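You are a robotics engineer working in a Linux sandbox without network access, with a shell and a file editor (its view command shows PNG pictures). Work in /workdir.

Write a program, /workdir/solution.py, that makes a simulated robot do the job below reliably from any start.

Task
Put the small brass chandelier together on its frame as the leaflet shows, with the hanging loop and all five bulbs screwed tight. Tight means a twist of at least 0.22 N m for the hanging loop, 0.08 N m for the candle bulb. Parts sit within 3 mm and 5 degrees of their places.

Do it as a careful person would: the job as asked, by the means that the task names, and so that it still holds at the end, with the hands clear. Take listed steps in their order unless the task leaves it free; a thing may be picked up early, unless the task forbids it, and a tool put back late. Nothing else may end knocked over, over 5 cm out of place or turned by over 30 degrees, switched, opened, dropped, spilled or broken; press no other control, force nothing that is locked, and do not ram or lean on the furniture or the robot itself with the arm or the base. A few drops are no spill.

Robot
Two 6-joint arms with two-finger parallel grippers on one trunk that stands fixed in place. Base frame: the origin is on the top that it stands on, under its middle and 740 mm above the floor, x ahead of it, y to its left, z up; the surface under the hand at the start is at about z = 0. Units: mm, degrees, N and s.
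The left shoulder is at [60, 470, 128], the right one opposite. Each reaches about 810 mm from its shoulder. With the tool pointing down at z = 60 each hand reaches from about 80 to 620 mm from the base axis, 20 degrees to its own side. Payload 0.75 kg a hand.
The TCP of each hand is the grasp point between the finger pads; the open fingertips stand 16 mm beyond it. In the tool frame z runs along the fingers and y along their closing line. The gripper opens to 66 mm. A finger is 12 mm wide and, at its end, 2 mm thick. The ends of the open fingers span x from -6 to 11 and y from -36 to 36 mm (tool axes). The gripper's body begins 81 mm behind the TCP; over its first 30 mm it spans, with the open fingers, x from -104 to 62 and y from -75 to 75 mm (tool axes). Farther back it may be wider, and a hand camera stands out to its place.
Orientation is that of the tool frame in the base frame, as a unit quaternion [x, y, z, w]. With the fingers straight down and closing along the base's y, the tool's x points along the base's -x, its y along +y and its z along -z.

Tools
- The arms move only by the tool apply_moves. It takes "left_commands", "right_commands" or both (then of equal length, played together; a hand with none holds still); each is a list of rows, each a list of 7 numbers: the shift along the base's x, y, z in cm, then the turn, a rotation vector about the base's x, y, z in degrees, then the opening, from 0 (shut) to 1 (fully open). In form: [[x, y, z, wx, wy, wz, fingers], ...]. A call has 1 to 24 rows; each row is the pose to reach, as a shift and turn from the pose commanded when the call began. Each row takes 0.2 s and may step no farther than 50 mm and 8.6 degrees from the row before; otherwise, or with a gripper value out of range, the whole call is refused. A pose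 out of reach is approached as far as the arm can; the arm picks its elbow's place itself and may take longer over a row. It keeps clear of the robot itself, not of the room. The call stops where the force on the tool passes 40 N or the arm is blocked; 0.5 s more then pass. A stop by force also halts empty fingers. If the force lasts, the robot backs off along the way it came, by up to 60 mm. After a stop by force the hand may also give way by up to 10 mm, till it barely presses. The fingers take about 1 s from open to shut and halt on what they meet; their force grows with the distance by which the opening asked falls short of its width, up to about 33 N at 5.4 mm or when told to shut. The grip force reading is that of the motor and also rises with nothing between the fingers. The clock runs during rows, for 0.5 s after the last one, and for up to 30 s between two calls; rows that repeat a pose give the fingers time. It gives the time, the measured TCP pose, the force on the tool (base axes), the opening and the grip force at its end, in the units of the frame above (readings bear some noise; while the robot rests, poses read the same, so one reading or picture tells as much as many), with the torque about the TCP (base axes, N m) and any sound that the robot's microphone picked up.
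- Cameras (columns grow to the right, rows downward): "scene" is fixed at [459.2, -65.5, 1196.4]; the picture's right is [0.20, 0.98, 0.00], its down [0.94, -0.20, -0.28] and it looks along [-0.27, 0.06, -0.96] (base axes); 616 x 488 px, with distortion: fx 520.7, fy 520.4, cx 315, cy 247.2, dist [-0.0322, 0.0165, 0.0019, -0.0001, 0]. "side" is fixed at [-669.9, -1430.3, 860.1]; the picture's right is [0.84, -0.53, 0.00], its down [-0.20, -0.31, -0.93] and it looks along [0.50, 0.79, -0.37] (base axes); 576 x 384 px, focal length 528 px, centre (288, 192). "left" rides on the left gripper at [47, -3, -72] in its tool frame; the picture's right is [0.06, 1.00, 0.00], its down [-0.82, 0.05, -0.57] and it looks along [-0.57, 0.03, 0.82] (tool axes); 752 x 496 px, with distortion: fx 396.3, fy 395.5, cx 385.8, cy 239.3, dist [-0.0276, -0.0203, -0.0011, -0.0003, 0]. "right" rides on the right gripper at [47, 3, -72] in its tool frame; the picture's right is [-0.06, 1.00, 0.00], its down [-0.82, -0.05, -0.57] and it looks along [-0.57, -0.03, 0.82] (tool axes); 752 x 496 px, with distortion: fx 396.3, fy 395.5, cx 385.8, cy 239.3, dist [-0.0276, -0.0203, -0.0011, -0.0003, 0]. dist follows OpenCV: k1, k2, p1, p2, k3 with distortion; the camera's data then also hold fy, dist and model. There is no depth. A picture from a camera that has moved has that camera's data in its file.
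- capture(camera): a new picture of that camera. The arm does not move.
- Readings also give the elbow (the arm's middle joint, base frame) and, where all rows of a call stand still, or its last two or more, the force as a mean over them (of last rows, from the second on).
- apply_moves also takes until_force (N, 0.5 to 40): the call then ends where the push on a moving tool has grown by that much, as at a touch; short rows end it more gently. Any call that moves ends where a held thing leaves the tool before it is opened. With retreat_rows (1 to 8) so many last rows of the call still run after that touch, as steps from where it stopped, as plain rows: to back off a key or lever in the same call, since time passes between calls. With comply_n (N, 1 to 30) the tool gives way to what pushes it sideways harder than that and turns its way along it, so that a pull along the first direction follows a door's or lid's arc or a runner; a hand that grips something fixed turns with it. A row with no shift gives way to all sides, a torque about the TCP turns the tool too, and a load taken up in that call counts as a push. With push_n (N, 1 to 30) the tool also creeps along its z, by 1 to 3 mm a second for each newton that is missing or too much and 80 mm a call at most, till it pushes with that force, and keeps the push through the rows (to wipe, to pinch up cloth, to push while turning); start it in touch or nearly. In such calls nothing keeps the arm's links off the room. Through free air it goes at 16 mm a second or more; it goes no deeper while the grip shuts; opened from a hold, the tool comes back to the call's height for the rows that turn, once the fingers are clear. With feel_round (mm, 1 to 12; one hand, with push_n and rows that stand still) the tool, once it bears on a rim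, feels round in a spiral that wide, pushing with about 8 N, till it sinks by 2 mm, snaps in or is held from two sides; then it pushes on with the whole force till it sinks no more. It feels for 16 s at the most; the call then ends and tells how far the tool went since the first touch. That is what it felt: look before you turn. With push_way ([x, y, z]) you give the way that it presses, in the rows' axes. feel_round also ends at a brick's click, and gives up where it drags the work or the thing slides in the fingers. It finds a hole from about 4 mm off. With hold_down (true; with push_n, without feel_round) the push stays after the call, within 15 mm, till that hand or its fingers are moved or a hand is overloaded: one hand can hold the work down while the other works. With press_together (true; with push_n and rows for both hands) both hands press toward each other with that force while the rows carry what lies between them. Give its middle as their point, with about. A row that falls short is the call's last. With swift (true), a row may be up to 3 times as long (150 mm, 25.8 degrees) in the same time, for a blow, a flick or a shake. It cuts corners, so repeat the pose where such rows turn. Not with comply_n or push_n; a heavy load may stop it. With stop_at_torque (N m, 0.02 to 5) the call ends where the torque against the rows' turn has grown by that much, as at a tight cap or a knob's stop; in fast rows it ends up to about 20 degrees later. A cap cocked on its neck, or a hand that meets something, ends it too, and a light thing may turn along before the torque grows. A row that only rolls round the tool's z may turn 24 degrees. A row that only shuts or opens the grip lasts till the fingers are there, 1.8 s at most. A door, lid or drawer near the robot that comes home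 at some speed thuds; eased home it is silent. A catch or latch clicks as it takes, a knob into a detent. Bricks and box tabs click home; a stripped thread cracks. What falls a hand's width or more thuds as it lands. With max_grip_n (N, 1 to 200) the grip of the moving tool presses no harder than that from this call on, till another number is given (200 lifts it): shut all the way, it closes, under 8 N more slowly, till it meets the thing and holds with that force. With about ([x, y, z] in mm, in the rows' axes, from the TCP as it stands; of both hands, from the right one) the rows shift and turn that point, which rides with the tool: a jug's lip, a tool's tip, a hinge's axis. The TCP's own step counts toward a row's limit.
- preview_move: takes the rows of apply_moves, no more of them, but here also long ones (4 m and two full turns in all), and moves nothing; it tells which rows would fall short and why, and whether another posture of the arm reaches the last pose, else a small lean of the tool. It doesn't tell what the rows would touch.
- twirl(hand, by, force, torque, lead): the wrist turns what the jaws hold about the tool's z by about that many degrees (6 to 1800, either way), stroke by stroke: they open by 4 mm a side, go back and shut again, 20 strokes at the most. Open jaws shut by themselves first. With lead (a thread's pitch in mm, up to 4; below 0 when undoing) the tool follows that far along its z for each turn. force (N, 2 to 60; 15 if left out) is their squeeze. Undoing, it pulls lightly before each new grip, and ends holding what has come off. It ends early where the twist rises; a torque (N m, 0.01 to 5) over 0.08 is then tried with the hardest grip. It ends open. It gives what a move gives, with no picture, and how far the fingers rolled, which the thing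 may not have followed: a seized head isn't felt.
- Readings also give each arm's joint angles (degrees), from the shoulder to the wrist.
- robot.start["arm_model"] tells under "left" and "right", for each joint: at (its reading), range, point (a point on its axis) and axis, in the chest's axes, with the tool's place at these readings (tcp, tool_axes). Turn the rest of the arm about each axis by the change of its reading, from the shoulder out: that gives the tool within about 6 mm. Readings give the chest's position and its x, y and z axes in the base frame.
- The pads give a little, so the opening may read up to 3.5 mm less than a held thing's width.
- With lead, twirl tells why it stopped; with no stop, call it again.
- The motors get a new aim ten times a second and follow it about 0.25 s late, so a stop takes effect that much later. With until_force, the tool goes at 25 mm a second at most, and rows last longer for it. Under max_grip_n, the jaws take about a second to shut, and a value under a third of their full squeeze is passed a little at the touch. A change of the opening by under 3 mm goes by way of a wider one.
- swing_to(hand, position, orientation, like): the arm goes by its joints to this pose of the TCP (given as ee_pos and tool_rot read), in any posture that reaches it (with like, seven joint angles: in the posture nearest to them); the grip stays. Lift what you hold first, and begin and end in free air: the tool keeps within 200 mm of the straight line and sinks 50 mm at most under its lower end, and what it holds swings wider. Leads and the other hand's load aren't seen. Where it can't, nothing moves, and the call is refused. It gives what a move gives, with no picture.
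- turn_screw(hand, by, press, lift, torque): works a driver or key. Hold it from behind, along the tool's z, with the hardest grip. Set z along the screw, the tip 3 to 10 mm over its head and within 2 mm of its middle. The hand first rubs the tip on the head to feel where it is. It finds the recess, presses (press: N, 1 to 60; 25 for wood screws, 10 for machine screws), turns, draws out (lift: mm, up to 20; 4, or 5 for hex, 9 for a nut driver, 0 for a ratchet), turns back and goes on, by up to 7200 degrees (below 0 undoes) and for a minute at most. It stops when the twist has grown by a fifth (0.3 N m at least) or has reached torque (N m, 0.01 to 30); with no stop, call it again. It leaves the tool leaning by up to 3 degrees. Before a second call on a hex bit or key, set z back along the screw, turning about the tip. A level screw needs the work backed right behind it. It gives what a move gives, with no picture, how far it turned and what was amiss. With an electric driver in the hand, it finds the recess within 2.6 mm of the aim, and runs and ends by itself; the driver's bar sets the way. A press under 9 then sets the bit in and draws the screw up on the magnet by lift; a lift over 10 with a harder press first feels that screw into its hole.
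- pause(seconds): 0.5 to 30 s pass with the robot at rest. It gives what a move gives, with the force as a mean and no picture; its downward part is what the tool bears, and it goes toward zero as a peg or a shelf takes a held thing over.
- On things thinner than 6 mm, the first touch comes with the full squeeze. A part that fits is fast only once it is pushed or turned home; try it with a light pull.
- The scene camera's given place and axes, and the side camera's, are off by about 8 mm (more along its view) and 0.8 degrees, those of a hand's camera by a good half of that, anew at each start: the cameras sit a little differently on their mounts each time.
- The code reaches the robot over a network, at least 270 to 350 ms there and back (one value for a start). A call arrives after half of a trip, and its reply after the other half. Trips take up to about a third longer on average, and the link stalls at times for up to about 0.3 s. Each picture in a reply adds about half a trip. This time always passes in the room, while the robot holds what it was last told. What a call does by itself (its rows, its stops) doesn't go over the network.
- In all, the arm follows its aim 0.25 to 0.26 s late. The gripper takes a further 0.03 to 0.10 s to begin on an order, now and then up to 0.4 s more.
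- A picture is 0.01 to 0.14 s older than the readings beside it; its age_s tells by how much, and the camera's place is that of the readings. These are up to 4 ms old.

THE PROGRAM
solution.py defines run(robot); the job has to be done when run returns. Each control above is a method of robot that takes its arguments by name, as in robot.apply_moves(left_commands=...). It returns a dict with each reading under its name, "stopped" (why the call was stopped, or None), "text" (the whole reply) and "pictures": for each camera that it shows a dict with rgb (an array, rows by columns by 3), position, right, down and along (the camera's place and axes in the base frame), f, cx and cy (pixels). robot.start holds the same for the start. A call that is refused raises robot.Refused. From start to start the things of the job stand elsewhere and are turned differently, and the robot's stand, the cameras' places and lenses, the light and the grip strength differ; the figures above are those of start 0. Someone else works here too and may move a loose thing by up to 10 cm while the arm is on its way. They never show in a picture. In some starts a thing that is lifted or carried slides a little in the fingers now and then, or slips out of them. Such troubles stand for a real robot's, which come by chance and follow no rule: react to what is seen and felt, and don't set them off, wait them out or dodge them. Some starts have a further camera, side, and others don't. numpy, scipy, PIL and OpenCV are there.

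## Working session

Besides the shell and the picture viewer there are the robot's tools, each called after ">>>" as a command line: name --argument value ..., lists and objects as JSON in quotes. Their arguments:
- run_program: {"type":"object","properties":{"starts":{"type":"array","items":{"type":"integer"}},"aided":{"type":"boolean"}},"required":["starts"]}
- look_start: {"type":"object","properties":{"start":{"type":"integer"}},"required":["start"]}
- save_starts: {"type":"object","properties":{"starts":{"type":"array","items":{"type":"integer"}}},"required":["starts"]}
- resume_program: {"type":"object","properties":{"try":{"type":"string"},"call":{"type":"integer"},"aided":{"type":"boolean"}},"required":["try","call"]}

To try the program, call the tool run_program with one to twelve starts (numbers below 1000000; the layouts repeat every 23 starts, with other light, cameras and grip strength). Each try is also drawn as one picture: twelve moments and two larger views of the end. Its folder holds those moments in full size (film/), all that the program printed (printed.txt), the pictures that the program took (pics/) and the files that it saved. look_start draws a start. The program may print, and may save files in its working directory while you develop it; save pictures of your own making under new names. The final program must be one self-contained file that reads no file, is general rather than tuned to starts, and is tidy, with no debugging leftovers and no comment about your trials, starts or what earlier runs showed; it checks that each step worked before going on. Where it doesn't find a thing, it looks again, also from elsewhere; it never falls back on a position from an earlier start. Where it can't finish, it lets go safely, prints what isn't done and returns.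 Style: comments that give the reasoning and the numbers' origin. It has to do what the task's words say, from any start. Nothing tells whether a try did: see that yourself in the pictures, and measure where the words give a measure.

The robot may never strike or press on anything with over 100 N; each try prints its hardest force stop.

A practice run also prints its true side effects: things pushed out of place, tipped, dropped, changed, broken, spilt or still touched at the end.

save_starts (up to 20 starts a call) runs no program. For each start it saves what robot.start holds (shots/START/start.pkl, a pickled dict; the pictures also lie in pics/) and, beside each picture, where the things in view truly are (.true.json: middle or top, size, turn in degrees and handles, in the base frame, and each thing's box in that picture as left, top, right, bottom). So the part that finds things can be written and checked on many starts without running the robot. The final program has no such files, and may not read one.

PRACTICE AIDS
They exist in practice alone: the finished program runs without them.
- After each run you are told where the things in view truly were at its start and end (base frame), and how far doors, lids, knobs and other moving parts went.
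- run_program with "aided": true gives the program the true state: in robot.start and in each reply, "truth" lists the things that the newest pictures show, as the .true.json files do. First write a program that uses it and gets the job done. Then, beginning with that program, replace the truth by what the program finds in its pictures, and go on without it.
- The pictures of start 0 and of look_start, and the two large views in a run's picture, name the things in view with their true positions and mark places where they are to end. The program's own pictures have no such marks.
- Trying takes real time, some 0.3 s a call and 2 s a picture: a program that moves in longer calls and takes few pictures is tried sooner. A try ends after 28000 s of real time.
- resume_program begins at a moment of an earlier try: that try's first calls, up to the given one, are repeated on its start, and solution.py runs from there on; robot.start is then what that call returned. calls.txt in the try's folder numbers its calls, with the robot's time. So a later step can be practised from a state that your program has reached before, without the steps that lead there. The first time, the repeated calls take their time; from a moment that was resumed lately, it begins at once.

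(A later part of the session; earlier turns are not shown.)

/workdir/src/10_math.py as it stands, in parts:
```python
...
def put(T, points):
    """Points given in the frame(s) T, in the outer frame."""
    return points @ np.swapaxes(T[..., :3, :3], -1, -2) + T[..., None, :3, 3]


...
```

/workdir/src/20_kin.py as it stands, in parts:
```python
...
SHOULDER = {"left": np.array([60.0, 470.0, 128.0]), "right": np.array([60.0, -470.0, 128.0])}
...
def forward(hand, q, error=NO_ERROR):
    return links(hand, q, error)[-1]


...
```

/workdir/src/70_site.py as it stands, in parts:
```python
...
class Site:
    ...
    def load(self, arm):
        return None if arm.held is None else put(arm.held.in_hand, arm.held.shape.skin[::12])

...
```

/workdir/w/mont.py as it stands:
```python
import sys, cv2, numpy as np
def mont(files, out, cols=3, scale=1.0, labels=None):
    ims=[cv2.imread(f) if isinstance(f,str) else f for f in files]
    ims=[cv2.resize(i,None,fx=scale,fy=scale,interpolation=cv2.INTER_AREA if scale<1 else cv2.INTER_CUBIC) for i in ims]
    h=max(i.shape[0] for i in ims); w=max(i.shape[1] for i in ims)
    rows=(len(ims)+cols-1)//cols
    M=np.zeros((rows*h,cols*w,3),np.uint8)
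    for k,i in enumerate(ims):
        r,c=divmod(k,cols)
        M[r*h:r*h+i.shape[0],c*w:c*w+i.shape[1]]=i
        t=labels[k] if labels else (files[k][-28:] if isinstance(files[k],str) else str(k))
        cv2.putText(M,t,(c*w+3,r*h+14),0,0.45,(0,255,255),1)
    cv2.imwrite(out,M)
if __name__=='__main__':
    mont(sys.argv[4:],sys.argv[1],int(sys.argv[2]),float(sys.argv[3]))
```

```bash
cd /workdir; cat src/75_search*
```

```text
# -------------------------------------------------------- finding the parts

STOCK = {"bulb": 5, "column": 1, "crown": 1, "loop": 1, "sleeve": 5}
# Points over the part of the table that a hand can reach.
TABLE = grid(np.arange(0, 560, 50.0), span(500, 50), [25.0])
TABLE = TABLE[cKDTree(ROBOT_FIXED[:, :2]).query(TABLE[:, :2])[0] > 10]


def tipped(kind, tilts, yaws):
    """Poses in which the part rests on the table, tipped by these angles and with its middle over the origin."""
    shape, out = SHAPES[kind], []
    for T in spin(0, np.array(tilts, float)):
        x, y, _ = put(T, shape.middle[None])[0]
        out.extend(spin(2, yaws) @ pose([-x, -y, -put(T, shape.skin)[:, 2].min()]) @ T)
    return np.array(out)


HALF_TURN, FULL_TURN = np.arange(0, 180, 15.0), np.arange(0, 360, 15.0)
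STANDING = {"bulb": pose([0, 0, 8])[None], "column": pose()[None], "crown": pose()[None],
            "loop": spin(2, HALF_TURN[::2]), "sleeve": pose()[None]}
# The tilts are those of the long sides of each part's convex outline.
LYING = {"bulb": tipped("bulb", [80], FULL_TURN), "column": tipped("column", [85, 101], FULL_TURN),
         "crown": tipped("crown", [55], FULL_TURN), "loop": tipped("loop", [101], FULL_TURN),
         "sleeve": tipped("sleeve", [90], HALF_TURN)}


def likely(pictures, shape, rests, points, step, count):
    """The poses near the points at which the edges in the pictures best follow the shape's outline,
    with their scores, best first. rests: the ways it may stand or lie; step: the search grid's."""
    shifts = grid(span(12 * step, step), span(12 * step, step), [0], [0], [0], [0])
    tile, found = poses(shifts), []
    for x, y in np.unique(np.round(points[:, :2] / (25 * step)), axis=0) * 25 * step:
        near = [picture for picture in pictures if picture.shows(shifts[::4, :3] + [x, y, shape.middle[2]]).any()]
        for T in pose([x, y, 0]) @ rests if near else ():
            tries = tile @ T
            score, seen = np.sum([match(picture, shape, T, tries, 1 + step / 3) for picture in near], 0)
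            score = score / (seen + 1)  # what few pictures show counts less
            for _ in range(3):
                k = score.argmax()
                found.append((score[k], tries[k]))
                score[np.linalg.norm(shifts - shifts[k], axis=1) < 8 * step] = 0
    best = []
    for score, T in sorted(found, key=lambda pair: -pair[0]):
        if len(best) < count and all(np.linalg.norm((T - U)[:2, 3]) > 8 * step for _, U in best):
            best.append((score, T))
    return best


class Search(Site):
    def uncluttered(self, picture):
        """The picture without the robot, the frame and what is on it, and the leaflet."""
        out = picture.twin()
        out.blank_balls(put(self.frame, FRAME.skin[::3]), 4.0)
        for middles, radii in picture.robot:
            out.blank_balls(middles, radii)
        for thing in self.things:
            if thing.place or thing.kind == "leaflet":
                out.blank(put(thing.T, thing.shape.skin[::5]), 2)
        return out

    def look_over(self, arm, points, most):
        """Takes pictures till each of the points has been seen from three sides."""
        q, eyes, seen = self.outlooks(arm, points)
        sight = eyes[:, None] - points
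        worth = seen * np.clip(1.6 - np.linalg.norm(sight, axis=2) / 450, 0, 1)
        need, pictures = np.full(len(points), 2.2), []
        while len(q) and len(pictures) < most and (need > 0).mean() > 0.1:
            gain = worth @ need.clip(0) ** 2
            k = (gain / (1 + np.linalg.norm(q - arm.q, axis=1) / 600)).argmax()
            self.travel(arm, q[k])
            pictures.append(self.look(arm))
            shown = self.uncluttered(pictures[-1]).shows(points)
            need -= worth[k] * np.where(shown, 1, 0.3)
            # Looking again along nearly the same line tells little more.
            worth = worth * np.where(seen[k] & ((unit(sight) * unit(sight[k])).sum(2) > np.cos(np.radians(18))), 0.2, 1)
        return pictures

    def find_leaflet(self, pictures):
        """It stands beyond the frame's middle, turned more or less to the robot."""
        shape = SHAPES["leaflet"]
        score, T = likely([self.uncluttered(picture) for picture in pictures], shape, spin(2, span(48, 4) - 90),
                          TABLE[(TABLE[:, 0] > 400) & (abs(TABLE[:, 1]) < 400)] + [50, 0, 0], 8, 1)[0]
        fit = Fit(pictures, shape, T, T, [20, 20, 0.1, 0.1, 0.1, 4], (8, 6, 4), [(FRAME, self.frame)])
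        note("leaflet", score, fit.T[:2, 3], np.degrees(np.arctan2(fit.T[1, 0], fit.T[0, 0])), fit.seen, fit.share)  #DBG
        self.things.append(Thing("leaflet", fit.T))

    def middle(self, thing):
        return put(thing.T, thing.shape.middle[None])[0]

    def missing(self):
        counts = {kind: count - sum(thing.kind == kind for thing in self.things) for kind, count in STOCK.items()}
        return {kind: count for kind, count in counts.items() if count > 0}

    def refit(self, pictures, thing):
        """Fits a thing that rests on the table; only one that lies may be tilted otherwise than thought."""
        tilt = 0.3 if thing.T[2, 2] > 0.9 else 5
        return Fit(pictures, thing.shape, thing.T, pose(self.middle(thing)), [4, 4, 0.2 + tilt / 3, tilt, tilt, 15],
                   (6, 5, 4, 3), [(FRAME, self.frame), *self.blockers(thing)])

    def seek(self, pictures, views, rests, points):
        """Adds those of the missing parts that rest near the points in one of these ways."""
        fits = []
        for kind in self.missing():
            for score, T in likely(views, SHAPES[kind], rests[kind], points, 3, STOCK[kind] + 3):
                fits.append((self.refit(pictures, Thing(kind, T)), kind, score))
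        for fit, kind, score in sorted(fits, key=lambda found: -found[0].share):
            thing = Thing(kind, fit.T)
            apart = all(np.linalg.norm(self.middle(thing) - self.middle(other)) > 22 for other in self.things
                        if other.kind in STOCK)
            # Of a true part's outline over four fifths lie on edges, of a chance likeness under two thirds.
            if fit.share > 0.66 and fit.hits > 35 and score > 0.22 and apart and kind in self.missing():
                note("found", kind, self.middle(thing), "up", thing.T[2, 2], "score", score, fit.seen, fit.share)  #DBG
                self.add(thing, views)
            elif apart and fit.share > 0.45:  #DBG
                note("  not", kind, self.middle(thing), "up", thing.T[2, 2], "score", score, fit.seen, fit.share)  #DBG

    def add(self, thing, views):
        self.things.append(thing)
        for view in views:
            view.blank(put(thing.T, thing.shape.skin[::5]), 0)

    def identify(self, pictures, points):
        """Forgets the loose things that the pictures no longer show, and seeks those that are missing."""
        views = [self.uncluttered(picture) for picture in pictures]
        for thing in [thing for thing in self.things if not thing.place and thing.kind != "leaflet"]:
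            fit = self.refit(pictures, thing)
            if fit.seen > 60 and fit.share < 0.45:
                note("gone", thing.kind, thing.T[:3, 3], fit.seen, fit.share)  #DBG
                self.things.remove(thing)
        self.seek(pictures, views, STANDING, points)
        bulbs = [thing.T[:3, 3] for thing in self.things if thing.kind == "bulb" and not thing.place and thing.T[2, 2] > 0.9]
        if bulbs and not any(thing.kind == "holder" for thing in self.things):
            for _, T in likely(views, SHAPES["holder"], spin(2, span(90, 6)), np.mean(bulbs, 0)[None], 8, 1):
                fit = self.refit(pictures, Thing("holder", T))
                note("holder", fit.T[:3, 3], fit.seen, fit.share)  #DBG
                if fit.share > 0.5:
                    self.add(Thing("holder", fit.T), views)
        self.seek(pictures, views, LYING, points)

    def survey(self, near=None):
        """Looks for all missing parts, first near a point if one is given, then everywhere and from new sides."""
        pictures = []
        for reach in (150, 300, np.inf, np.inf) if near is not None else (np.inf,) * 3:
            points = TABLE if near is None else TABLE[np.linalg.norm((TABLE - near)[:, :2], axis=1) < reach]
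            for arm in self.arms:
                self.park(arm)
            self.floor = SHAPES["bulb"].skin[:, 2].max() + 10  # the tallest loose part, in its holder
            for arm in self.arms:
                own = points[points[:, 1] * SHOULDER[arm.hand][1] >= 0]
                if len(own) > len(points) / 5:
                    pictures = pictures[-20:] + self.look_over(arm, own, 7)
                    self.park(arm)
            self.floor = 0.0
            for picture in pictures:
                picture.T = picture.arm.camera(picture, picture.arm.error)
            self.frame_fixed = True
            self.identify(pictures, points)
            if not self.missing():
                return
        raise Trouble("not found: " + ", ".join(self.missing()))

    def begin(self):
        """Finds the frame, learns the arms' errors and finds all else on the table."""
        self.floor = SHAPES["leaflet"].skin[:, 2].max()  # nothing on the table is taller
        scene = Picture(self.robot.start["pictures"]["scene"])
        scene.robot = self.body()
        self.frame = self.first_frame = self.find_frame(scene)
        pictures = [self.look(arm, arm.view) for arm in self.arms]
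        for arm in sorted(self.arms, key=lambda arm: -abs(arm.tool[1, 3])):
            self.park(arm)
        for arm in self.arms:
            pictures += self.learn_arm(arm)
            self.park(arm)
        for picture in pictures:
            picture.T = picture.arm.camera(picture, picture.arm.error)
        scene.T = self.frame @ inv(self.first_frame) @ scene.T
        note("frame", self.frame[:3, 3], [int(picture.sighted) for picture in pictures])  #DBG
        self.find_leaflet([scene] + pictures)
        self.survey()
```

```bash
cd /workdir; cat src/80_hands* src/90_job*
```

```text
# ---------------------------------------------------------- handling a part

# How a part is gripped: at which height over its foot, how far along the fingers, how wide it is
# there, with what force, and the hand's best pitch. At 45 degrees the hand's camera looks level
# and sees both the part's foot and what it is to go on.
Grip = namedtuple("Grip", "height depth width force pitch")
GRIPS = {"column": Grip(28, 6, 45, 200, 45), "crown": Grip(18, 6, 51, 200, 35), "loop": Grip(34, 1, 6.6, 200, 45),
         "sleeve": Grip(40, 6, 24, 20, 45), "bulb": Grip(46, 6, 34, 15, 20)}
# How a part is screwed: the thread's lead, the hand's pitches to choose from, the grip, the twist
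# that counts as tight, and the opening on the way back. The twist is twice the one asked for,
# since the joints' friction shows in its reading; the grip lets the fingers slip soon beyond it.
Thread = namedtuple("Thread", "lead pitches force twist opening")
THREADS = {"loop": Thread(1.5, (45, 50, 55), 20, 0.45, 66), "bulb": Thread(2.54, (0, 10, 20, 30, 45), 12, 0.2, 56)}
YAWS = np.arange(-180, 180, 7.5)
FIRST_TURN, LAST_TURN = 60, 15  # to start a thread, and to try whether it is tight


class Place:
    """Where a part goes: its pose when it is home, and the heights of its foot when it meets the
    stem or socket and when it will sink no farther without being turned."""

    def __init__(self, name, kind, seat, mouth, rest):
        self.name, self.kind, self.seat, self.mouth, self.rest = name, kind, seat, mouth, rest
        self.thing, self.done = None, False

    def at(self, z):
        return pose([0, 0, z - self.seat[2, 3]]) @ self.seat


def grip_on(kind, yaw, pitch, shallower=0):
    """The tool's pose in the frame of the part that it grips."""
    grip = GRIPS[kind]
    return pose([0, 0, grip.height]) @ hand_pose(yaw, pitch) @ pose([-1, 0, -grip.depth - shallower])


def open_for(kind):
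    return min(FULL_WIDTH, max(GRIPS[kind].width, 24) + 22)


def drawn_back(tool, share=1.0):
    """The tool on its way from a grip: back along the fingers, and a little up."""
    return pose([0, 0, 15 * share]) @ tool @ pose([0, 0, -55 * share])


def rate(room, tools, width):
    """How good each chain of tool poses (a list of arrays of poses) is: clear of things and of the
    joints' ends. Below 0 it can't be done."""
    q = room.arm.joints_for(np.stack(tools, -3))
    slack = np.minimum(q - JOINT_LOW, JOINT_HIGH - q).min((-1, -2))
    ok = (slack > 1) & (abs(np.diff(q, axis=-2)).max((-1, -2)) < 70)
    gap = np.full(ok.shape, -99.0)
    gap[ok] = room.clearance(q[ok].reshape(-1, 6), width, limit=14).reshape(-1, len(tools)).min(1)
    return np.where(gap > 2, gap + 0.3 * np.minimum(slack, 25), -99)


class Hands(Search):
    """Picking a part up, putting it on and screwing it down."""

    # -- picking up

    def rate_place(self, arm, place, in_hand):
        """Rates, for each of YAWS, putting on a part that is held so (in_hand may be an array of poses)."""
        def tool(z, turn=0):
            return place.at(z) @ spin(2, YAWS - turn) @ inv(in_hand)[..., None, :, :]

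        turns = np.linspace(0, FIRST_TURN, 4) if place.kind in THREADS else [0]
        chain = [tool(place.mouth + 25), tool(place.mouth), *[tool(place.rest, turn) for turn in turns]]
        return rate(self.room(arm), chain + [drawn_back(chain[-1], 0.5), drawn_back(chain[-1])], open_for(place.kind))

    def choose_grip(self, place):
        """The arm, part and grip with which a part is best both picked up and put in this place."""
        kind, pitches, best = place.kind, span(65, 5.0), (-50, None)
        for arm in self.arms:
            placing = self.rate_place(arm, place, inv(grip_on(kind, 0, pitches))).max(1) - 0.15 * abs(pitches - GRIPS[kind].pitch)
            k, yaw = grid(np.flatnonzero(placing > -50), [-180, 0] if kind == "loop" else YAWS).T
            k = k.astype(int)
            for thing in [thing for thing in self.things if thing.kind == kind and not thing.place and len(k)]:
                lying = thing.T[2, 2] < 0.9
                # The fingertips would meet the table beside a part that lies; a sleeve goes on either way up.
                grips = grip_on(kind, yaw, pitches[k], 5 if lying else 0)
                flip = pose(thing.shape.middle) @ spin(0, 180) @ pose(-thing.shape.middle)
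                for T in [thing.T, thing.T @ flip] if lying and kind == "sleeve" else [thing.T]:
                    tools = T @ grips
                    score = placing[k] + rate(self.room(arm, thing), [drawn_back(tools), drawn_back(tools, 0.5), tools,
                                              pose([0, 0, 25]) @ tools, pose([0, 0, 50]) @ tools], open_for(kind))
                    if score.max() > best[0]:
                        best = (score.max(), arm, thing, T, grips[score.argmax()])
                        info = yaw[score.argmax()], pitches[k[score.argmax()]], placing[k[score.argmax()]]  #DBG
        if best[1] is None:
            raise Trouble(f"neither hand finds a grip on the {kind}")
        _, arm, thing, thing.T, grip = best
        note("GRIP", place.name, arm.hand, thing.T[:3, 3], "yaw,pitch,placing", info, "score", best[0])  #DBG
        return arm, thing, grip

    def spot(self, arm, thing):
        """Measures a part anew from close by."""
        picture, others = arm.picture(), [(FRAME, self.frame), *self.blockers(thing)]
        pivot = pose(self.middle(thing))
        tries = pivot @ poses(grid(span(6, 1.5), span(6, 1.5), span(3, 1.5), [0], [0], [0])) @ inv(pivot) @ thing.T
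        T = tries[match(picture, thing.shape, thing.T, tries, 2.5, others)[0].argmax()]
        fit = Fit([picture], thing.shape, T, pivot, [4, 4, 2, 1, 1, 5], (8, 6, 4, 3, 3), others, guess=thing.T)
        note(" spot", between(thing.T, fit.T), fit.seen, round(fit.share, 2), picture=picture, T=fit.T, thing=thing)  #DBG
        if fit.share < 0.45 or fit.hits < 25:
            raise Lost(thing)
        thing.T = fit.T

    def measure_held(self, arm, picture):
        """Measures how the part sits in the fingers."""
        thing, tool = arm.held, picture.T @ inv(arm.lens(arm.error))
        guess, pivot = tool @ thing.in_hand, tool @ pose([1, 0, GRIPS[thing.kind].depth])
        tries = pivot @ poses(grid(span(3, 1.5), span(1.5, 1.5), span(4, 2), span(4, 4), span(12, 3), [0])) @ inv(pivot) @ guess
        T = tries[match(picture, thing.shape, guess, tries, 2.5)[0].argmax()]
        fit = Fit([picture], thing.shape, T, pivot, [3, 1.5, 3, 1, 6, 3], (10, 8, 6, 4, 3, 3), guess=guess)
        note(" held", between(np.eye(4), inv(pivot) @ fit.T @ inv(guess) @ pivot), fit.seen, round(fit.share, 2), picture=picture, T=fit.T, thing=thing)  #DBG
        thing.in_hand = inv(tool) @ fit.T

    def reach_for(self, arm, thing, tool, width):
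        """Takes the open fingers round a part; tool() gives their pose from what is known of the part.
        It is looked at twice on the way, as someone may move it at any time."""
        self.park(self.other(arm))
        self.travel(arm, arm.joints_for(drawn_back(tool())))
        arm.grip(width)
        self.spot(arm, thing)
        arm.follow(arm.straight(tool()), speed=15)
        try:
            self.spot(arm, thing)
        except Lost:
            arm.follow(arm.straight(drawn_back(arm.tool)), speed=15)
            raise
        arm.settle(tool(), 1.2)

    def pick(self, arm, thing, grip):
        kind = thing.kind
        self.reach_for(arm, thing, lambda: thing.T @ grip, open_for(kind))
        arm.shut(GRIPS[kind].force)
        note(" shut", arm.width, between(thing.T @ grip, arm.tool))  #DBG
        if not -4 < arm.width - GRIPS[kind].width < 3:
            self.let_go(arm, kind)
            raise Lost(thing)
        thing.in_hand, thing.picked_from = inv(arm.tool) @ thing.T, thing.T
        arm.held, arm.held_width = thing, arm.width
        arm.follow(arm.straight(pose([0, 0, 50]) @ arm.tool), speed=15)
        self.measure_held(arm, arm.picture())

    def let_go(self, arm, kind):
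        arm.relax()
        arm.held = None
        arm.grip(open_for(kind))
        arm.follow(arm.straight(drawn_back(arm.tool)), speed=15)

    # -- putting on

    def put_on(self, arm, place):
        """Takes the held part to its place, lowers it till it rests, starts its thread if it has one, and lets go."""
        thing, seat = arm.held, place.seat
        score = self.rate_place(arm, place, thing.in_hand)
        if score.max() < 0:
            raise Trouble(f"the {arm.hand} hand can't bring the {thing.kind} to its place")
        yaw = YAWS[(np.roll(score, 1) + 10 * score + np.roll(score, -1)).argmax()]

        def tool(z, turn=0):
            return pose([0, 0, z - place.seat[2, 3]]) @ seat @ spin(2, yaw - turn) @ inv(thing.in_hand)

        def height():
            return (arm.tool @ thing.in_hand)[2, 3] - seat[2, 3] + place.seat[2, 3]

        def tell(tag):  #DBG
            F = arm.tool @ thing.in_hand; note("  ", tag, np.r_[(F - seat)[:2, 3], height() - place.mouth], "tilt", F[:2, 2] * 57.3, "F", arm.force, "w", arm.width)  #DBG

        self.travel(arm, arm.joints_for(tool(place.mouth + 25)))
        for _ in range(5):
            arm.follow(arm.straight(tool(place.mouth + 14)), speed=10)
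            picture = arm.picture()
            self.measure_held(arm, picture)
            self.sight_frame(picture)
            # What is left of the arm's errors at this very place shows as a small shift of the frame.
            fit = Fit([picture], FRAME, self.frame, place.at(place.mouth), [1, 1, 1, 0.3, 0.3, 0.3], (4, 3, 2), self.blockers())
            seat = fit.T @ inv(self.frame) @ place.seat
            note(" local", between(place.seat, seat), fit.seen, round(fit.share, 2), picture=picture, T=fit.T)  #DBG
            arm.follow(arm.straight(tool(place.mouth + 5)), speed=10)
            arm.settle(tool(place.mouth + 4), 0.6, thing.in_hand[:3, 3])
            tell("over")  #DBG
            arm.follow(arm.straight(tool(place.mouth - 8)), speed=5, touching=True)
            tell("down")  #DBG
            if height() > place.mouth - 3:
                arm.feel_round()
                tell("felt")  #DBG
            if place.kind in THREADS:
                # Turned a little under light pressure, a part that has taken the thread resists a pull.
                arm.follow(arm.straight(tool(place.rest - 5)), speed=5, touching=True)
                arm.follow(arm.joints_for(tool(place.rest - 5, np.linspace(0, FIRST_TURN, 15))), touching=True)
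                low = height()
                tell("turned")  #DBG
                arm.follow(arm.straight(tool(low + 10, FIRST_TURN)), speed=5, touching=True)
                tell("pulled")  #DBG
                if height() < low + 4:
                    break
            elif height() < place.mouth - 3:
                arm.follow(arm.straight(tool(place.rest - 4)), speed=10, touching=True)
                tell("home")  #DBG
                if height() < place.rest + 5:
                    break
        else:
            raise Trouble(f"the {thing.kind} does not go on")
        thing.place, place.thing = place, thing
        thing.T = place.at(place.rest) @ spin(2, yaw - FIRST_TURN)
        self.let_go(arm, place.kind)

    # -- screwing

    def choose_stroke(self, place):
        """The arm that can give the part the longest clockwise turn: that angle, and the hand's yaw and pitch at its start."""
        best = (0, None)
        for arm in sorted(self.arms, key=lambda arm: -abs(arm.q - self.parked(arm)).max()):
            room = self.room(arm, place.thing)
            for pitch in THREADS[place.kind].pitches:
                low, high = (place.at(z) @ grip_on(place.kind, YAWS, pitch) for z in (place.seat[2, 3], place.rest))
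                free = rate(room, [low, np.roll(high, 1, 0)], FULL_WIDTH) > 7
                starts = np.flatnonzero(rate(room, [high, drawn_back(high, 0.5), drawn_back(high)], FULL_WIDTH) > 0)
                for first in starts:
                    angle = 7.5 * np.argmin(np.r_[np.roll(free[::-1], first + 1), False])
                    # Another pitch or the other arm has to be clearly better.
                    if angle > best[0] + (0 if best[1] is arm and best[3] == pitch else 15):
                        best = (angle, arm, YAWS[first], pitch)
        if best[0] < 3 * LAST_TURN:
            raise Trouble(f"neither hand has room to turn the {place.kind}")
        note(" stroke", best[0], best[1].hand, *best[2:])  #DBG
        return best

    def screw(self, place):
        """Turns the part stroke by stroke till it is tight."""
        thing, kind, thread = place.thing, place.kind, THREADS[place.kind]
        angle, arm, first, pitch = self.choose_stroke(place)
        last = first - angle + LAST_TURN

        def tool(yaw):
            return place.at(np.clip(thing.T[2, 3], place.seat[2, 3], place.rest)) @ grip_on(kind, yaw, pitch)

        def sweep(start, end, **options):
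            return arm.follow(arm.joints_for(tool(np.linspace(start, end, int(abs(end - start) / 4) + 2)[1:])), **options)

        def yaw_of(T):
            """The yaw of a hand that closes along T's y."""
            x, y, _ = place.seat[:3, :3].T @ T[:3, 1]
            return (np.degrees(np.arctan2(-x, y)) - last + 20) % 360 + last - 20

        def tight(yaw):
            for turn in range(3, LAST_TURN + 1, 3):
                sweep(yaw, yaw - turn, touching=True)
                note("   try", turn, arm.moment * 100, arm.width, yaw_of(arm.tool) - yaw)  #DBG
                if arm.moment[2] > thread.twist:
                    return True

        # The fingers take the loop's ring by its flat sides; shutting, they turn it the last few degrees.
        yaw = min(first, (yaw_of(thing.T) - last) % 180 + last) if kind == "loop" else first
        self.reach_for(arm, thing, lambda: tool(yaw), thread.opening)
        turns = (place.rest - place.seat[2, 3]) / thread.lead
        for _ in range(int(1.6 * turns * 360 / (first - last)) + 4):
            arm.shut(thread.force)
            note("  shut", arm.width, between(tool(yaw), arm.tool), arm.moment * 100)  #DBG
            if arm.width > GRIPS[kind].width + 3 and tight(yaw):
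                break
            stopped = sweep(yaw, last, touching=True, stop_at_torque=0.6 * thread.twist)
            start, yaw = yaw, yaw_of(arm.tool)
            note("  swept", start, yaw, between(tool(yaw), arm.tool), arm.force, arm.moment * 100, arm.width)  #DBG
            if (stopped or arm.moment[2] > 0.6 * thread.twist) and tight(yaw):
                break
            thing.T = pose([0, 0, -thread.lead * (start - yaw) / 360]) @ thing.T
            arm.relax()
            arm.grip(thread.opening)
            sweep(yaw_of(arm.tool), first)
            yaw = first
            arm.settle(tool(yaw), 2)
        else:
            self.let_go(arm, kind)
            raise Trouble(f"the {kind} does not get tight")
        thing.T = place.seat @ spin(2, yaw_of(arm.tool))
        self.let_go(arm, kind)
        return arm


# ----------------------------------------------------------------- the job

class Job(Hands):
    def places(self):
        """The leaflet's steps in their order. Of like parts, the one for the farthest socket goes
        first, so that the hand need not reach over those that are in."""
        def on_stem(name, kind, seat, rest):
            return Place(name, kind, self.frame @ pose([0, 0, seat]), STEM_TOP, rest)

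        crown = HUB_TOP + SHAPES["column"].skin[:, 2].max()
        loop = crown + SHAPES["crown"].skin[:, 2].max()
        # The loop's thread takes hold 1 mm down the stem. A bulb sinks 6 mm and is then turned 7.5 mm deeper.
        places = [on_stem("column", "column", HUB_TOP, HUB_TOP), on_stem("crown", "crown", crown, crown),
                  on_stem("hanging loop", "loop", loop, STEM_TOP - 1)]
        for kind, seat, rest in (("sleeve", CUP_TOP, CUP_TOP), ("bulb", SOCKET_TOP - 13.5, SOCKET_TOP - 6)):
            side = np.mean([thing.T[1, 3] for thing in self.things if thing.kind == kind])
            shoulder = SHOULDER["left" if side > 0 else "right"]
            sockets = sorted(self.frame @ np.array(SOCKETS), key=lambda T: -np.linalg.norm(T[:3, 3] - shoulder))
            places += [Place(f"{kind} {k + 1}", kind, T @ pose([0, 0, seat]), SOCKET_TOP, rest) for k, T in enumerate(sockets)]
        return places

    def try_step(self, place):
        arm = next((arm for arm in self.arms if arm.held), None)
        if place.thing is None:
            if arm is None:
                arm, thing, grip = self.choose_grip(place)
                self.pick(arm, thing, grip)
            self.put_on(arm, place)
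        if place.kind in THREADS:
            arm = self.screw(place)
        self.spot(arm, place.thing)
        note("DONE", place.name, between(place.seat, place.thing.T))  #DBG
        place.thing.T = place.seat @ spin(2, between(place.seat, place.thing.T)[5])
        place.done = True

    def do_step(self, place):
        for _ in range(6):
            try:
                return self.try_step(place)
            except Lost as lost:
                print(f"{place.name}: {lost}; looking for it")
                self.things.remove(lost.thing)
                place.thing = None
                for arm in self.arms:
                    arm.grip(FULL_WIDTH)
                self.survey(lost.thing.T[:3, 3])
            except Trouble as trouble:
                print(f"{place.name}: {trouble}; trying again")
        raise Trouble(f"the {place.name} could not be fitted")


def run(robot):
    job, places = Job(robot), []
    try:
        job.begin()
        places = job.places()
        for place in places:
            job.do_step(place)
        print("The chandelier is put together.")
    except Trouble as trouble:
        print(f"Stopped: {trouble}. Not done:", ", ".join(place.name for place in places if not place.done) or "all")
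    for arm in job.arms:
        job.park(arm)
```

```bash
cd /workdir; cat w/mk.py w/xl2.py w/ed.py w/dev.py w/fake.py w/sv.py w/x11.py; cat /tmp/t5.py; cat /tmp/t3.py
```

```text
# mk.py [experiment.py|-] [state.pkl]  : debug build ; mk.py final : tidy build
import sys,glob,json,pickle,numpy as np
src=''.join(open(f).read() for f in sorted(glob.glob('/workdir/src/[0-9]*.py')))
if sys.argv[1:]==['final']:
    out=''.join(l for l in src.splitlines(True) if '#DBG' not in l)
else:
    S=json.loads(json.dumps(pickle.load(open(sys.argv[2],'rb')),default=lambda a:a.tolist())) if len(sys.argv)>2 else None
    out=src+'\n'+open('/workdir/w/xl2.py').read()+f'STATE={S!r}\n'+(open(sys.argv[1]).read() if sys.argv[1:] and sys.argv[1]!='-' else '')
    if S: print('resume at',S['n'])
open('/workdir/solution.py','w').write(out); compile(out,'solution.py','exec')
import pickle,time as _time
np.set_printoptions(precision=1,suppress=True,linewidth=220)
np.set_printoptions(legacy='1.25')
NAMES={'brass column':'column','brass crown':'crown','candle sleeve':'sleeve','candle bulb':'bulb','hanging loop':'loop','leaflet':'leaflet','bulb holder':'holder'}
LOG=[]; KEPT=[]; SPY=[None]
def _f(x):
    if isinstance(x,(float,np.floating)): return str(round(float(x),2))
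    if isinstance(x,tuple): return '('+' '.join(map(_f,x))+')'
    return str(x)
def note(*a,picture=None,T=None,thing=None):
    s=SPY[0]; txt=' '.join(map(_f,a)); tag=''
    if picture is not None:
        KEPT.append(dict(tag=txt,hand=picture.arm.hand,n=s.n,shot=picture.shot,T=picture.T,given=picture.given,tool=picture.T@inv(picture.arm.lens(picture.arm.error)),width=picture.arm.width,fit=T,kind=thing.kind if thing else 'frame')); tag=f'[k{len(KEPT)-1}]'
    if thing is not None and s.truth:
        c=put(T,thing.shape.middle[None])[0]; L=[t for t in s.truth if NAMES.get(t['name'])==thing.kind]
        if L: t=min(L,key=lambda t:np.linalg.norm(t['centre']-c)); tag+=f" est-truth {c-t['centre']} tilt {t['tilt']}"
    print(s.n,txt,tag)
_develop=Arm.develop
def _dev(self,shot):
    p=_develop(self,shot); p.shot=SPY[0].shots; return p
Arm.develop=_dev
_run=globals().get('run')
def run(robot):
    t0=_time.process_time()
    try: (globals().get('xrun') or _run)(Spy(robot))
    finally: pickle.dump(LOG,open('log.pkl','wb')); pickle.dump(KEPT,open('kept.pkl','wb')); print('cpu',round(_time.process_time()-t0),'calls',SPY[0].n)
class Spy:
    def __init__(s,robot): s.r=robot; s.start=robot.start; s.Refused=robot.Refused; s.n=0; s.shots=0; s.truth=robot.start.get('truth'); SPY[0]=s
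    def __getattr__(s,name):
        def f(**kw):
            s.n+=1; r=getattr(s.r,name)(**kw); s.shots+=name=='capture'
            LOG.append(dict(n=s.n,name=name,kw=kw,r={k:v for k,v in r.items() if k!='pictures'}))
            if name=='capture': s.truth=r.get('truth')
            if r.get('stopped'): print('  STOP',s.n,r['stopped'][:200])
            for l in r['text'].split('\n'):
                if not l.startswith(('time','left_','right_','chest','left joints','right joints','stops so far','stopped')) and name!='capture': print('  TEXT',s.n,l[:200])
            return r
        return f
def resume(sp,cls,fx=300):
    P={h:sp.r.capture(camera=h)['pictures'][h] for h in HANDS}; sp.start=dict(sp.r.pause(seconds=.5),pictures=P)
    s=cls(sp); s.frame=s.first_frame=np.array(STATE.get('frame',pose([fx,10,0]))); s.frame_fixed=True; s.floor=0; sp.n=STATE['n']+3
    for k,T,H in STATE['things']: t=Thing(k,np.array(T)); t.in_hand=None if H is None else np.array(H); s.things.append(t)
    for i,a in enumerate(s.arms):
        a.error=np.array(STATE['err'][i]); a.view=a.develop(P[a.hand])
        if 'aim' in STATE:
            a.aim=np.array(STATE['aim'][i]); a.opening=STATE['opening'][i]; a.held=None if STATE['held'][i] is None else s.things[STATE['held'][i]]
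    s.margin=lambda a:20
    s.sight_frame=lambda p:True
    return s
def dump(s,name):
    pickle.dump(dict(frame=s.frame.tolist(),err=[a.error.tolist() for a in s.arms],things=[(t.kind,t.T.tolist(),None if t.in_hand is None else t.in_hand.tolist()) for t in s.things],n=s.robot.n,
      aim=[a.aim.tolist() for a in s.arms],opening=[a.opening for a in s.arms],held=[s.things.index(a.held) if a.held else None for a in s.arms]),open(name+'.pkl','wb')); print('MARK',name,s.robot.n)
def truth_of(s,arm,kind,near):
    arm.picture(); L=[t for t in s.robot.truth or [] if NAMES.get(t['name'])==kind]
    if L: t=min(L,key=lambda t:np.linalg.norm(t['centre']-near)); print('   truth',{k:v for k,v in t.items() if k not in('box','name','size')})
def park(s,a):
    sg=1 if a.hand=='left' else -1
    s.travel(a,a.joints_for(pose([200,sg*330,330])@hand_pose(-sg*45,25)))
def sub(p,*pairs):
    p='/workdir/src/'+p; s=open(p).read()
    for a,b in pairs:
        assert a in s,(p,a); s=s.replace(a,b,1)
    open(p,'w').write(s)
def cut(p,a,b,new):
    p='/workdir/src/'+p; s=open(p).read(); i=s.index(a); j=s.index(b,i) if b else len(s); open(p,'w').write(s[:i]+new+s[j:])
import pickle,sys,json,glob,os,time; sys.path.insert(0,'/workdir/w')
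from mont import mont
for _f in sorted(glob.glob('/workdir/src/[0-9]*.py')): exec(compile(open(_f).read(),_f,'exec'))
np.set_printoptions(precision=2,suppress=True,linewidth=220)
def shot(f):
    d=json.load(open(f+'.json')); d['rgb']=cv2.imread(f+'.png')[...,::-1].copy(); return d
def draw(pic,rgb,items,s=1,gamma=.7,others=()):
    im=(255*(rgb[...,::-1]/255)**gamma).astype(np.uint8); im[pic.free<.5]=(im[pic.free<.5]*[1,.8,.8]+[50,0,0]).clip(0,255)
    im=cv2.resize(im,None,fx=s,fy=s,interpolation=cv2.INTER_CUBIC)
    for shape,T in items:
        X,t=pic.outline(shape,T,others,4)
        if not len(X): continue
        u,n=pic.crossing(X,t); k=(abs(u-300).max(1)<500); u=u[k]; n=n[k]
        if not len(u): continue
        d,st=pic.edges(u,n,3)
        for p,dd,ss in zip(u,d,st): cv2.circle(im,tuple(np.round(((p+.5)*s-.5)*16).astype(int)),14,(0,255,0) if abs(dd)<1.2 and ss>3 else (0,0,255),-1,cv2.LINE_AA,4)
    return im
def truth(start):
    T={}
    for f in glob.glob(f'/workdir/shots/{start%23}/pics/*.true.json'):
        for x in json.load(open(f))['things']: T[(x['name'],tuple(x['centre']))]=x
    return list(T.values())
NAMES={'brass column':'column','brass crown':'crown','candle sleeve':'sleeve','candle bulb':'bulb','hanging loop':'loop'}
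def note(*a,**k): pass
# kinematic stand-in for the robot, to catch plain bugs offline
from dev import *
class Fake:
    class Refused(Exception): pass
    def __init__(s,start):
        s.start=pickle.load(open(f'/workdir/shots/{start}/start.pkl','rb')); s.r={k:v for k,v in s.start.items() if k!='pictures'}
        s.T={h:read_pose(h,s.r) for h in HANDS}; s.mount={h:inv(s.T[h])@camera_pose(s.start['pictures'][h]) for h in HANDS}; s.n=0; s.rows=0; s.q={h:inverse(h,s.T[h]) for h in HANDS}; s.r['text']='time'
    def apply_moves(s,**kw):
        s.n+=1; s.r=dict(s.r)
        for h in HANDS:
            if h+'_commands' in kw:
                rows=np.array(kw[h+'_commands']); assert 1<=len(rows)<=24; s.rows+=len(rows)
                P=[s.T[h]]+[moved(s.T[h],r[:6]*[10,10,10,1,1,1]) for r in rows]
                for a,b in zip(P,P[1:]):
                    d=between(a,b); assert np.linalg.norm(d[:3])<50 and np.linalg.norm(d[3:])<8.6,d
                for U in P: a=inverse(h,U); s.q[h]=np.clip(s.q[h],a-PLAY*1.1,a+PLAY*1.1)
                s.T[h]=P[-1]; T=forward(h,s.q[h]); q=s.q[h]*([-1,1,1,-1,1,-1] if h=='left' else 1)
                s.r[h+'_ee_pos']=T[:3,3]; s.r[h+'_tool_rot']=Rotation.from_matrix(T[:3,:3]).as_quat(); s.r[h+'_joint angles']=np.insert(q,2,0); s.r[h+'_grip_width']=rows[-1,6]*66
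        return s.r
    def pause(s,seconds): return s.r
    def capture(s,camera):
        p=dict(s.start['pictures'][camera])
        if camera in HANDS:
            C=forward(camera,s.q[camera])@s.mount[camera]; p.update(position=C[:3,3],right=C[:3,0],down=C[:3,1],along=C[:3,2])
        return dict(pictures={camera:p},text='')
from fake import *
def load(run):
    st=int(run.split('start')[1]); D=pickle.load(open(f'/workdir/runs/{run}/survey.pkl','rb'))
    fs=glob.glob(f'/workdir/runs/{run}/pics/*.json')+glob.glob(f'/workdir/shots/{st}/pics/*.json'); fs=[f for f in fs if 'true' not in f]
    J=[json.load(open(f)) for f in fs]; P=[]
    for d in D['pics']:
        k=np.argmin([np.linalg.norm(j['position']-d['given'][:3,3])+100*np.linalg.norm(j['along']-d['given'][:3,2]) for j in J])
        sh=shot(fs[k][:-5]); p=Picture(sh); p.rgb=sh['rgb']; p.T=d['T']; p.robot=d['robot']; p.hand=d['hand']; p.free=np.unpackbits(d['free'])[:p.free.size].reshape(p.free.shape).astype(np.float32); P.append(p)
    s=Search(Fake(st%23)); s.frame=D['frame']; s.things=[Thing('leaflet',D['leaflet'])]
    off=s.frame[:3,3]-[350 if st%23 in(9,12) else 300,10,0]
    TR=[(NAMES.get(t['name'],t['name'].split()[-1]),np.array(t['centre'])+off,t) for t in truth(st)]
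    return s,P,TR
def xrun(robot):
    s=Site(robot); L,R=s.arms; s.floor=200; s.park(R); s.park(L)
    s.travel(L,L.joints_for(pose([270,300,300])@hand_pose(-40,0)))
    rng=np.random.default_rng(1); out=[]
    while len(out)<420:
        if len(out)<300: a=np.radians(rng.uniform(-110,10)); r=rng.uniform(90,200); at=[60+r*np.cos(a),470+r*np.sin(a),rng.uniform(10,200)*rng.random()**.5]
        elif len(out)<360: at=[rng.uniform(30,160),rng.uniform(-20,200),rng.uniform(20,300)]
        else: at=[rng.uniform(150,350),rng.uniform(-260,-100),rng.uniform(150,330)]
        T=pose(at)@hand_pose(rng.uniform(-180,180),rng.uniform(-60,60)); q=inverse('left',T)
        if not reachable(q): continue
        Q=L.aim+(q-L.aim)*(np.linspace(0,1,25)[1:,None]**.6); S=forward('left',L.aim)
        rows=[[*map(float,d[:3]/10),*map(float,d[3:]),.7] for d in [between(S,U) for U in forward('left',Q)]]
        try: r=robot.r.preview_move(left_commands=rows)
        except robot.Refused as e: print(e); continue
        out.append((Q,r['text']))
        if len(out)<4: print(r.keys(),r['text'][:400])
    pickle.dump((out,R.q),open('prev.pkl','wb'))
import sys,re,collections; sys.path.insert(0,'/workdir/w')
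from dev import *
out,Rq=pickle.load(open('runs/026_start19/prev.pkl','rb'))
C=collections.Counter(); data=[]
for i,(Q,t) in enumerate(out):
    m=re.search(r'\(row (\d+): ([^;]*); short by ([\d.]+) mm',t); grp=0 if i<300 else 1 if i<360 else 2
    C[grp,m.group(2) if m else t[:40]]+=1
    data.append((grp,Q,int(m.group(1))-1 if m else None,m.group(2) if m else None,float(m.group(3)) if m else 0))
print(C)
class A: hand='left'; error=NO_ERROR
tree=cKDTree(ROBOT_FIXED)
def gaps(q):
    hand,fore,up=arm_balls(A,q,46); d=tree.query(hand[0])[0]-hand[1]; n=2*len(FINGER_BALLS)
    du=(np.linalg.norm(hand[0][:,:,None]-up[0][:,None],axis=-1)-hand[1][:,None]-up[1]).min(2)
    return np.c_[d[:,:n].min(1),d[:,n:n+12].min(1),d[:,n+12:n+16].min(1),d[:,n+16:n+20].min(1),d[:,n+20:].min(1),(tree.query(fore[0])[0]-fore[1]).min(1),du.min(1)]
for g in (0,1):
    ok=np.vstack([Q[:k] for grp,Q,k,why,_ in data if grp==g and (k is None or k>0)]); G=gaps(ok); print('group',g,'ok min (fingers rail bracket motors camera forearm upper)',G.min(0),np.quantile(G,.003,axis=0))
    bad=np.array([Q[k] for grp,Q,k,why,s in data if grp==g and k is not None and 'body' in why]); 
    if len(bad): B=gaps(bad); print(len(bad)); print(np.c_[B,forward('left',bad)[:,2,3]][np.argsort(-B[:,:5].min(1))][:14].round(0))
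Rb=arm_balls(type('B',(),dict(hand='right',error=NO_ERROR)),Rq[None],66); rm=np.vstack([m[0] for m,r in Rb]); rr=np.concatenate([r for m,r in Rb])
def g2(q):
    hand,fore,up=arm_balls(A,q,46); return (np.linalg.norm(hand[0][:,:,None]-rm,axis=-1)-hand[1][:,None]-rr).min((1,2))
print('other ok',g2(np.vstack([Q[:k] for grp,Q,k,why,_ in data if grp==2])).min(),'bad',np.sort(g2(np.array([Q[k] for grp,Q,k,why,s in data if grp==2 and k is not None]+[out[0][0][0]]))))
pickle.dump(data,open('/tmp/prev.pkl','wb'))
import sys; sys.path.insert(0,'/workdir/w')
from sv import *
import dev; dev.note=lambda *a,**k: print('  ',*[round(x,2) if isinstance(x,float) else x for x in a])
for run in sys.argv[1:]:
    s,P,TR=load(run); s.__class__=Job; t0=time.time(); s.identify(P[13:],TABLE); print(run,s.missing(),time.time()-t0); s.floor=0
    for pl in s.places():
        a,t,g=s.choose_grip(pl); t.place=pl; pl.thing=t; t.T=pl.seat
        if pl.kind in THREADS: s.choose_stroke(pl)
```

```bash
cd /workdir; export OMP_NUM_THREADS=1; cat > /tmp/t6.py <<'E'
import sys,re,collections; sys.path.insert(0,'/workdir/w')
from dev import *
data=pickle.load(open('/tmp/prev.pkl','rb'))
out,Rq=pickle.load(open('runs/026_start19/prev.pkl','rb'))
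print(collections.Counter((d[0],d[3]) for d in data))
for d,(Q,t) in list(zip(data,out))[:6]: print(d[2:],t[:500].replace('\n',' | '))
bad=[(Q[k],Q[k-1],s) for grp,Q,k,why,s in data if grp==0 and k is not None and 'body' in why]
ok=np.vstack([Q[:k] for grp,Q,k,why,_ in data if grp==0 and (k is None or k>0)])
B=np.array([b[0] for b in bad])
def feat(q):
    T=forward('left',q); P=put(T,np.array([[0,0,0],[0,0,-50],[0,0,-100],[0,0,-150],[0,0,-200.]]))-SHOULDER['left']*[1,1,0]
    return np.c_[np.hypot(P[...,0],P[...,1]),P[...,2]]
F=feat(B); print(len(F)); print(np.c_[F,[b[2] for b in bad],B[:,2],B[:,4]].round(0)[:60])
E
python3 /tmp/t6.py
```

```text
Counter({(0, "the arm would meet the robot's body"): 150, (0, None): 145, (2, None): 51, (1, None): 44, (1, "the arm would meet the robot's body"): 13, (2, 'the arm is stretched'): 9, (0, 'joint 6 at its end (1 is at the shoulder)'): 5, (1, 'joint 6 at its end (1 is at the shoulder)'): 3})
(None, None, 0) every row is in reach
(18, "the arm would meet the robot's body", 4.0) left hand would fall short: row 19, 20, 21, 22, 23, 24 (row 19: the arm would meet the robot's body; short by 4.0 mm and 1.0 degrees; no clear posture reaches the last pose from here)
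(None, None, 0) every row is in reach
(17, "the arm would meet the robot's body", 5.0) left hand would fall short: row 18, 19, 20, 21, 22, 23, 24 (row 18: the arm would meet the robot's body; short by 5.0 mm and 3.0 degrees; no clear posture reaches the last pose from here)
(None, None, 0) every row is in reach
(21, "the arm would meet the robot's body", 5.0) left hand would fall short: row 22, 23, 24 (row 22: the arm would meet the robot's body; short by 5.0 mm and 3.0 degrees; no clear posture reaches the last pose from here)
150
[[168. 169. 169. 170. 171.  51. 101. 151. 200. 250.   4. 151.  56.]
 [137. 150. 171. 197. 227.  95. 127. 160. 192. 225.   5. 143.  89.]
 [108. 118. 138. 163. 193. 118. 152. 186. 219. 253.   5. 147.  96.]
 [119. 102.  88.  81.  82. 121. 164. 207. 250. 294.   4. 156.  86.]
 [ 89.  73.  60.  51.  49. 149. 195. 241. 287. 333.   8. 151.  96.]
 [171. 175. 186. 203. 223.  49.  86. 122. 159. 195.   6. 146.  72.]
 [129. 144. 159. 174. 189.  94. 142. 189. 236. 283.   9. 144.  80.]
 [155. 159. 163. 168. 172.  45.  94. 144. 193. 243.  12. 151.  58.]
 [156. 165. 177. 191. 207.  46.  90. 135. 179. 223.  12. 147.  67.]
 [138. 139. 140. 140. 141.  95. 145. 195. 244. 294.   9. 149.  70.]
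 [134. 128. 122. 116. 111.  66. 115. 164. 214. 263.   4. 158.  59.]
 [161. 176. 195. 217. 242.  29.  66. 104. 141. 179.   3. 143.  71.]
 [140. 159. 179. 199. 220.  65. 110. 154. 198. 243.  10. 143.  76.]
 [147. 147. 157. 174. 196.  73. 106. 140. 173. 207.   9. 150.  79.]
 [170. 161. 154. 150. 149.  34.  79. 124. 169. 214.  10. 158.  51.]
 [151. 135. 120. 106.  94.  69. 115. 162. 208. 254.  11. 161.  55.]
 [ 76.  88. 107. 129. 153. 172. 214. 255. 297. 338.   3. 141. 108.]
 [151. 170. 193. 220. 248.  58.  94. 130. 166. 201.  10. 141.  81.]
 [175. 144. 117. 100.  98. 139. 169. 198. 228. 258.   1. 160.  83.]
 [102. 103. 118. 142. 173. 128. 159. 190. 221. 252.   5. 150.  99.]
 [180. 175. 178. 188. 204.  39.  73. 107. 140. 174.   4. 151.  68.]
 [145. 147. 150. 155. 160.  83. 130. 178. 226. 274.   5. 149.  70.]
 [142. 163. 190. 219. 251.  75. 109. 142. 176. 210.   8. 140.  87.]
 [151. 147. 144. 140. 137.  53. 102. 152. 202. 251.  11. 156.  54.]
 [127. 127. 128. 130. 132.  96. 145. 194. 244. 293.   9. 150.  73.]
 [147. 172. 201. 233. 265.  39.  73. 106. 140. 173.   9. 139.  80.]
 [144. 164. 187. 213. 240.  56.  93. 131. 169. 207.   5. 142.  79.]
 [153. 122.  91.  59.  28.  84. 123. 162. 201. 240.   7. 169.  45.]
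 [137. 136. 135. 135. 135. 101. 151. 201. 251. 300.   6. 149.  71.]
 [150. 160. 179. 204. 233.  69.  99. 129. 159. 189.   7. 144.  84.]
 [142. 131. 122. 115. 110.  81. 127. 174. 221. 268.   5. 157.  65.]
 [133. 129. 137. 153. 176.  91. 125. 158. 191. 224.   4. 153.  85.]
 [135. 132. 128. 125. 122.  88. 138. 187. 237. 287.   7. 153.  67.]
 [150. 161. 179. 201. 228. 100. 135. 170. 204. 239.   4. 142.  88.]
 [143. 142. 141. 140. 139.  81. 131. 181. 231. 281.   9. 151.  65.]
 [180. 151. 123.  94.  67. 105. 146. 187. 228. 268.   0. 162.  44.]
 [160. 158. 162. 172. 186.  58.  97. 135. 174. 213.  12. 152.  70.]
 [151. 127. 106.  87.  74.  87. 128. 170. 212. 253.   4. 163.  64.]
 [192. 186. 181. 176. 172.   4.  53. 102. 151. 199.   9. 155.  36.]
 [171. 171. 176. 183. 195.  40.  82. 125. 168. 211.   8. 150.  62.]
 [164. 172. 183. 197. 213.  14.  58. 101. 144. 188.   4. 149.  59.]
 [136. 164. 195. 228. 261.  56.  90. 124. 159. 193.  11. 139.  84.]
 [131. 134. 137. 140. 143.  89. 138. 188. 238. 288.   5. 150.  71.]
 [146. 146. 146. 146. 146.  86. 136. 186. 236. 286.   8. 150.  66.]
 [175. 155. 140. 131. 131.  78. 115. 152. 189. 226.   5. 160.  66.]
 [161. 170. 182. 196. 213.  63. 106. 149. 192. 234.   4. 145.  72.]
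 [128. 149. 172. 195. 219.  97. 140. 182. 225. 267.   9. 140.  86.]
 [186. 164. 144. 126. 112.  59. 101. 144. 186. 228.   7. 162.  46.]
 [144. 153. 162. 171. 180.  82. 131. 180. 229. 277.   5. 146.  72.]
 [119. 135. 156. 182. 210.  96. 133. 170. 207. 243.   7. 145.  89.]
 [153. 159. 169. 183. 199.  78. 120. 163. 205. 248.   6. 146.  75.]
 [143. 143. 142. 142. 142.  99. 149. 199. 249. 299.   4. 148.  70.]
 [187. 169. 156. 146. 143.  62. 102. 143. 184. 225.   6. 158.  57.]
 [154. 164. 174. 185. 196.  68. 116. 164. 212. 260.   4. 145.  69.]
 [121. 117. 122. 135. 155. 104. 142. 179. 216. 254.   6. 153.  87.]
 [174. 180. 191. 208. 229.   7.  43.  80. 116. 152.   9. 147.  64.]
 [125. 113. 101.  90.  79.  91. 139. 187. 235. 283.   3. 158.  66.]
 [ 69.  60.  60.  68.  82. 192. 236. 280. 324. 368.   6. 142. 114.]
 [169. 171. 177. 186. 198.  42.  86. 129. 173. 216.   4. 149.  63.]
 [201. 186. 179. 182. 194.  64.  92. 120. 148. 176.   9. 153.  72.]]
```

```bash
cd /workdir; export OMP_NUM_THREADS=1; cat > /tmp/t6.py <<'E'
import sys,re,collections; sys.path.insert(0,'/workdir/w')
from dev import *
from scipy.optimize import differential_evolution, minimize
data=pickle.load(open('/tmp/prev.pkl','rb'))
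for G,c in ((0,SHOULDER['left']*[1,1,0]),(1,np.zeros(3))):
    bad=np.array([Q[k] for grp,Q,k,why,s in data if grp==G and k is not None and 'body' in why])
    ok=np.vstack([Q[:k][-4:] for grp,Q,k,why,_ in data if grp==G and (k is None or k>0)])
    TB,TO=forward('left',bad),forward('left',ok)
    def g(x,T):
        cx,cy,z0,z1,R=x[:5]; H=x[5:].reshape(-1,4)
        P=put(T,H[:,:3])-c-[cx,cy,0]; dz=P[...,2]-np.clip(P[...,2],z0,z0+abs(z1))
        return (np.sqrt(P[...,0]**2+P[...,1]**2+dz**2)-H[:,3]-R).min(1)
    def cost(x): return np.logaddexp(0,g(x,TB)/2).sum()+np.logaddexp(0,-g(x,TO)/2).sum()
    for H in ([0,0,0,30],[0,0,0,30,0,0,-100,40],[0,0,0,30,-60,0,-100,40,0,50,-90,30,0,-50,-90,30]):
        x=np.r_[0,0,0,10,130 if G==0 else 40,H]
        if G==1: x[3]=200
        r=minimize(cost,x,method='BFGS'); x=r.x
        print(G,r.fun,x.round(0),'bad max',np.sort(g(x,TB))[-4:],'ok min',np.sort(g(x,TO))[:4])
E
python3 /tmp/t6.py
```

```text
0 624.7127078108261 [ -2.   2.   4.  14. 142.  -7.  -1. -50.  42.] bad max [19.8  19.8  35.19 47.06] ok min [-27.5  -20.19 -18.52 -17.12]
0 584.3532827935173 [ -2.   3.   4.  14. 144.  -6.  -0. -35.  31. -10.  -7. -96.  53.] bad max [18.22 23.59 30.1  43.1 ] ok min [-24.05 -22.15 -20.52 -18.16]
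0 366.4008430101555 [   1.    0.    9.   19.  137.    1.   32.  -18.    2. -110.    5.  -64.  -37.  -10.    2. -134.   60.    1.  -36.  -29.    7.] bad max [15.9  28.67 38.77 50.84] ok min [-16.42 -12.57 -12.38 -10.33]
1 36.802988264750304 [-240.  -57.  -99.  101.  187.  -18.   -2.  -79.  177.] bad max [ 0.64  3.49 10.8  37.61] ok min [-5.09 -3.08 -2.82 -1.73]
1 16.228466871748907 [-635. -311. -130.   70.  508.   32.  -65.   -4.  234.  -28.   10. -125.  304.] bad max [-0.59  0.27  2.28  3.92] ok min [-12.06  -0.39  -0.32   0.39]
1 6.550010469380255 [ -75.   36.  -25.  175.   38.  -10.  113.   21.    9.  -66.  -20.  -67.   86.   34.   39. -190.   50.  116.  -83.  -22.  -16.] bad max [-4.78 -4.67 -2.38  5.33] ok min [-3.97  3.02  4.45  4.75]
```

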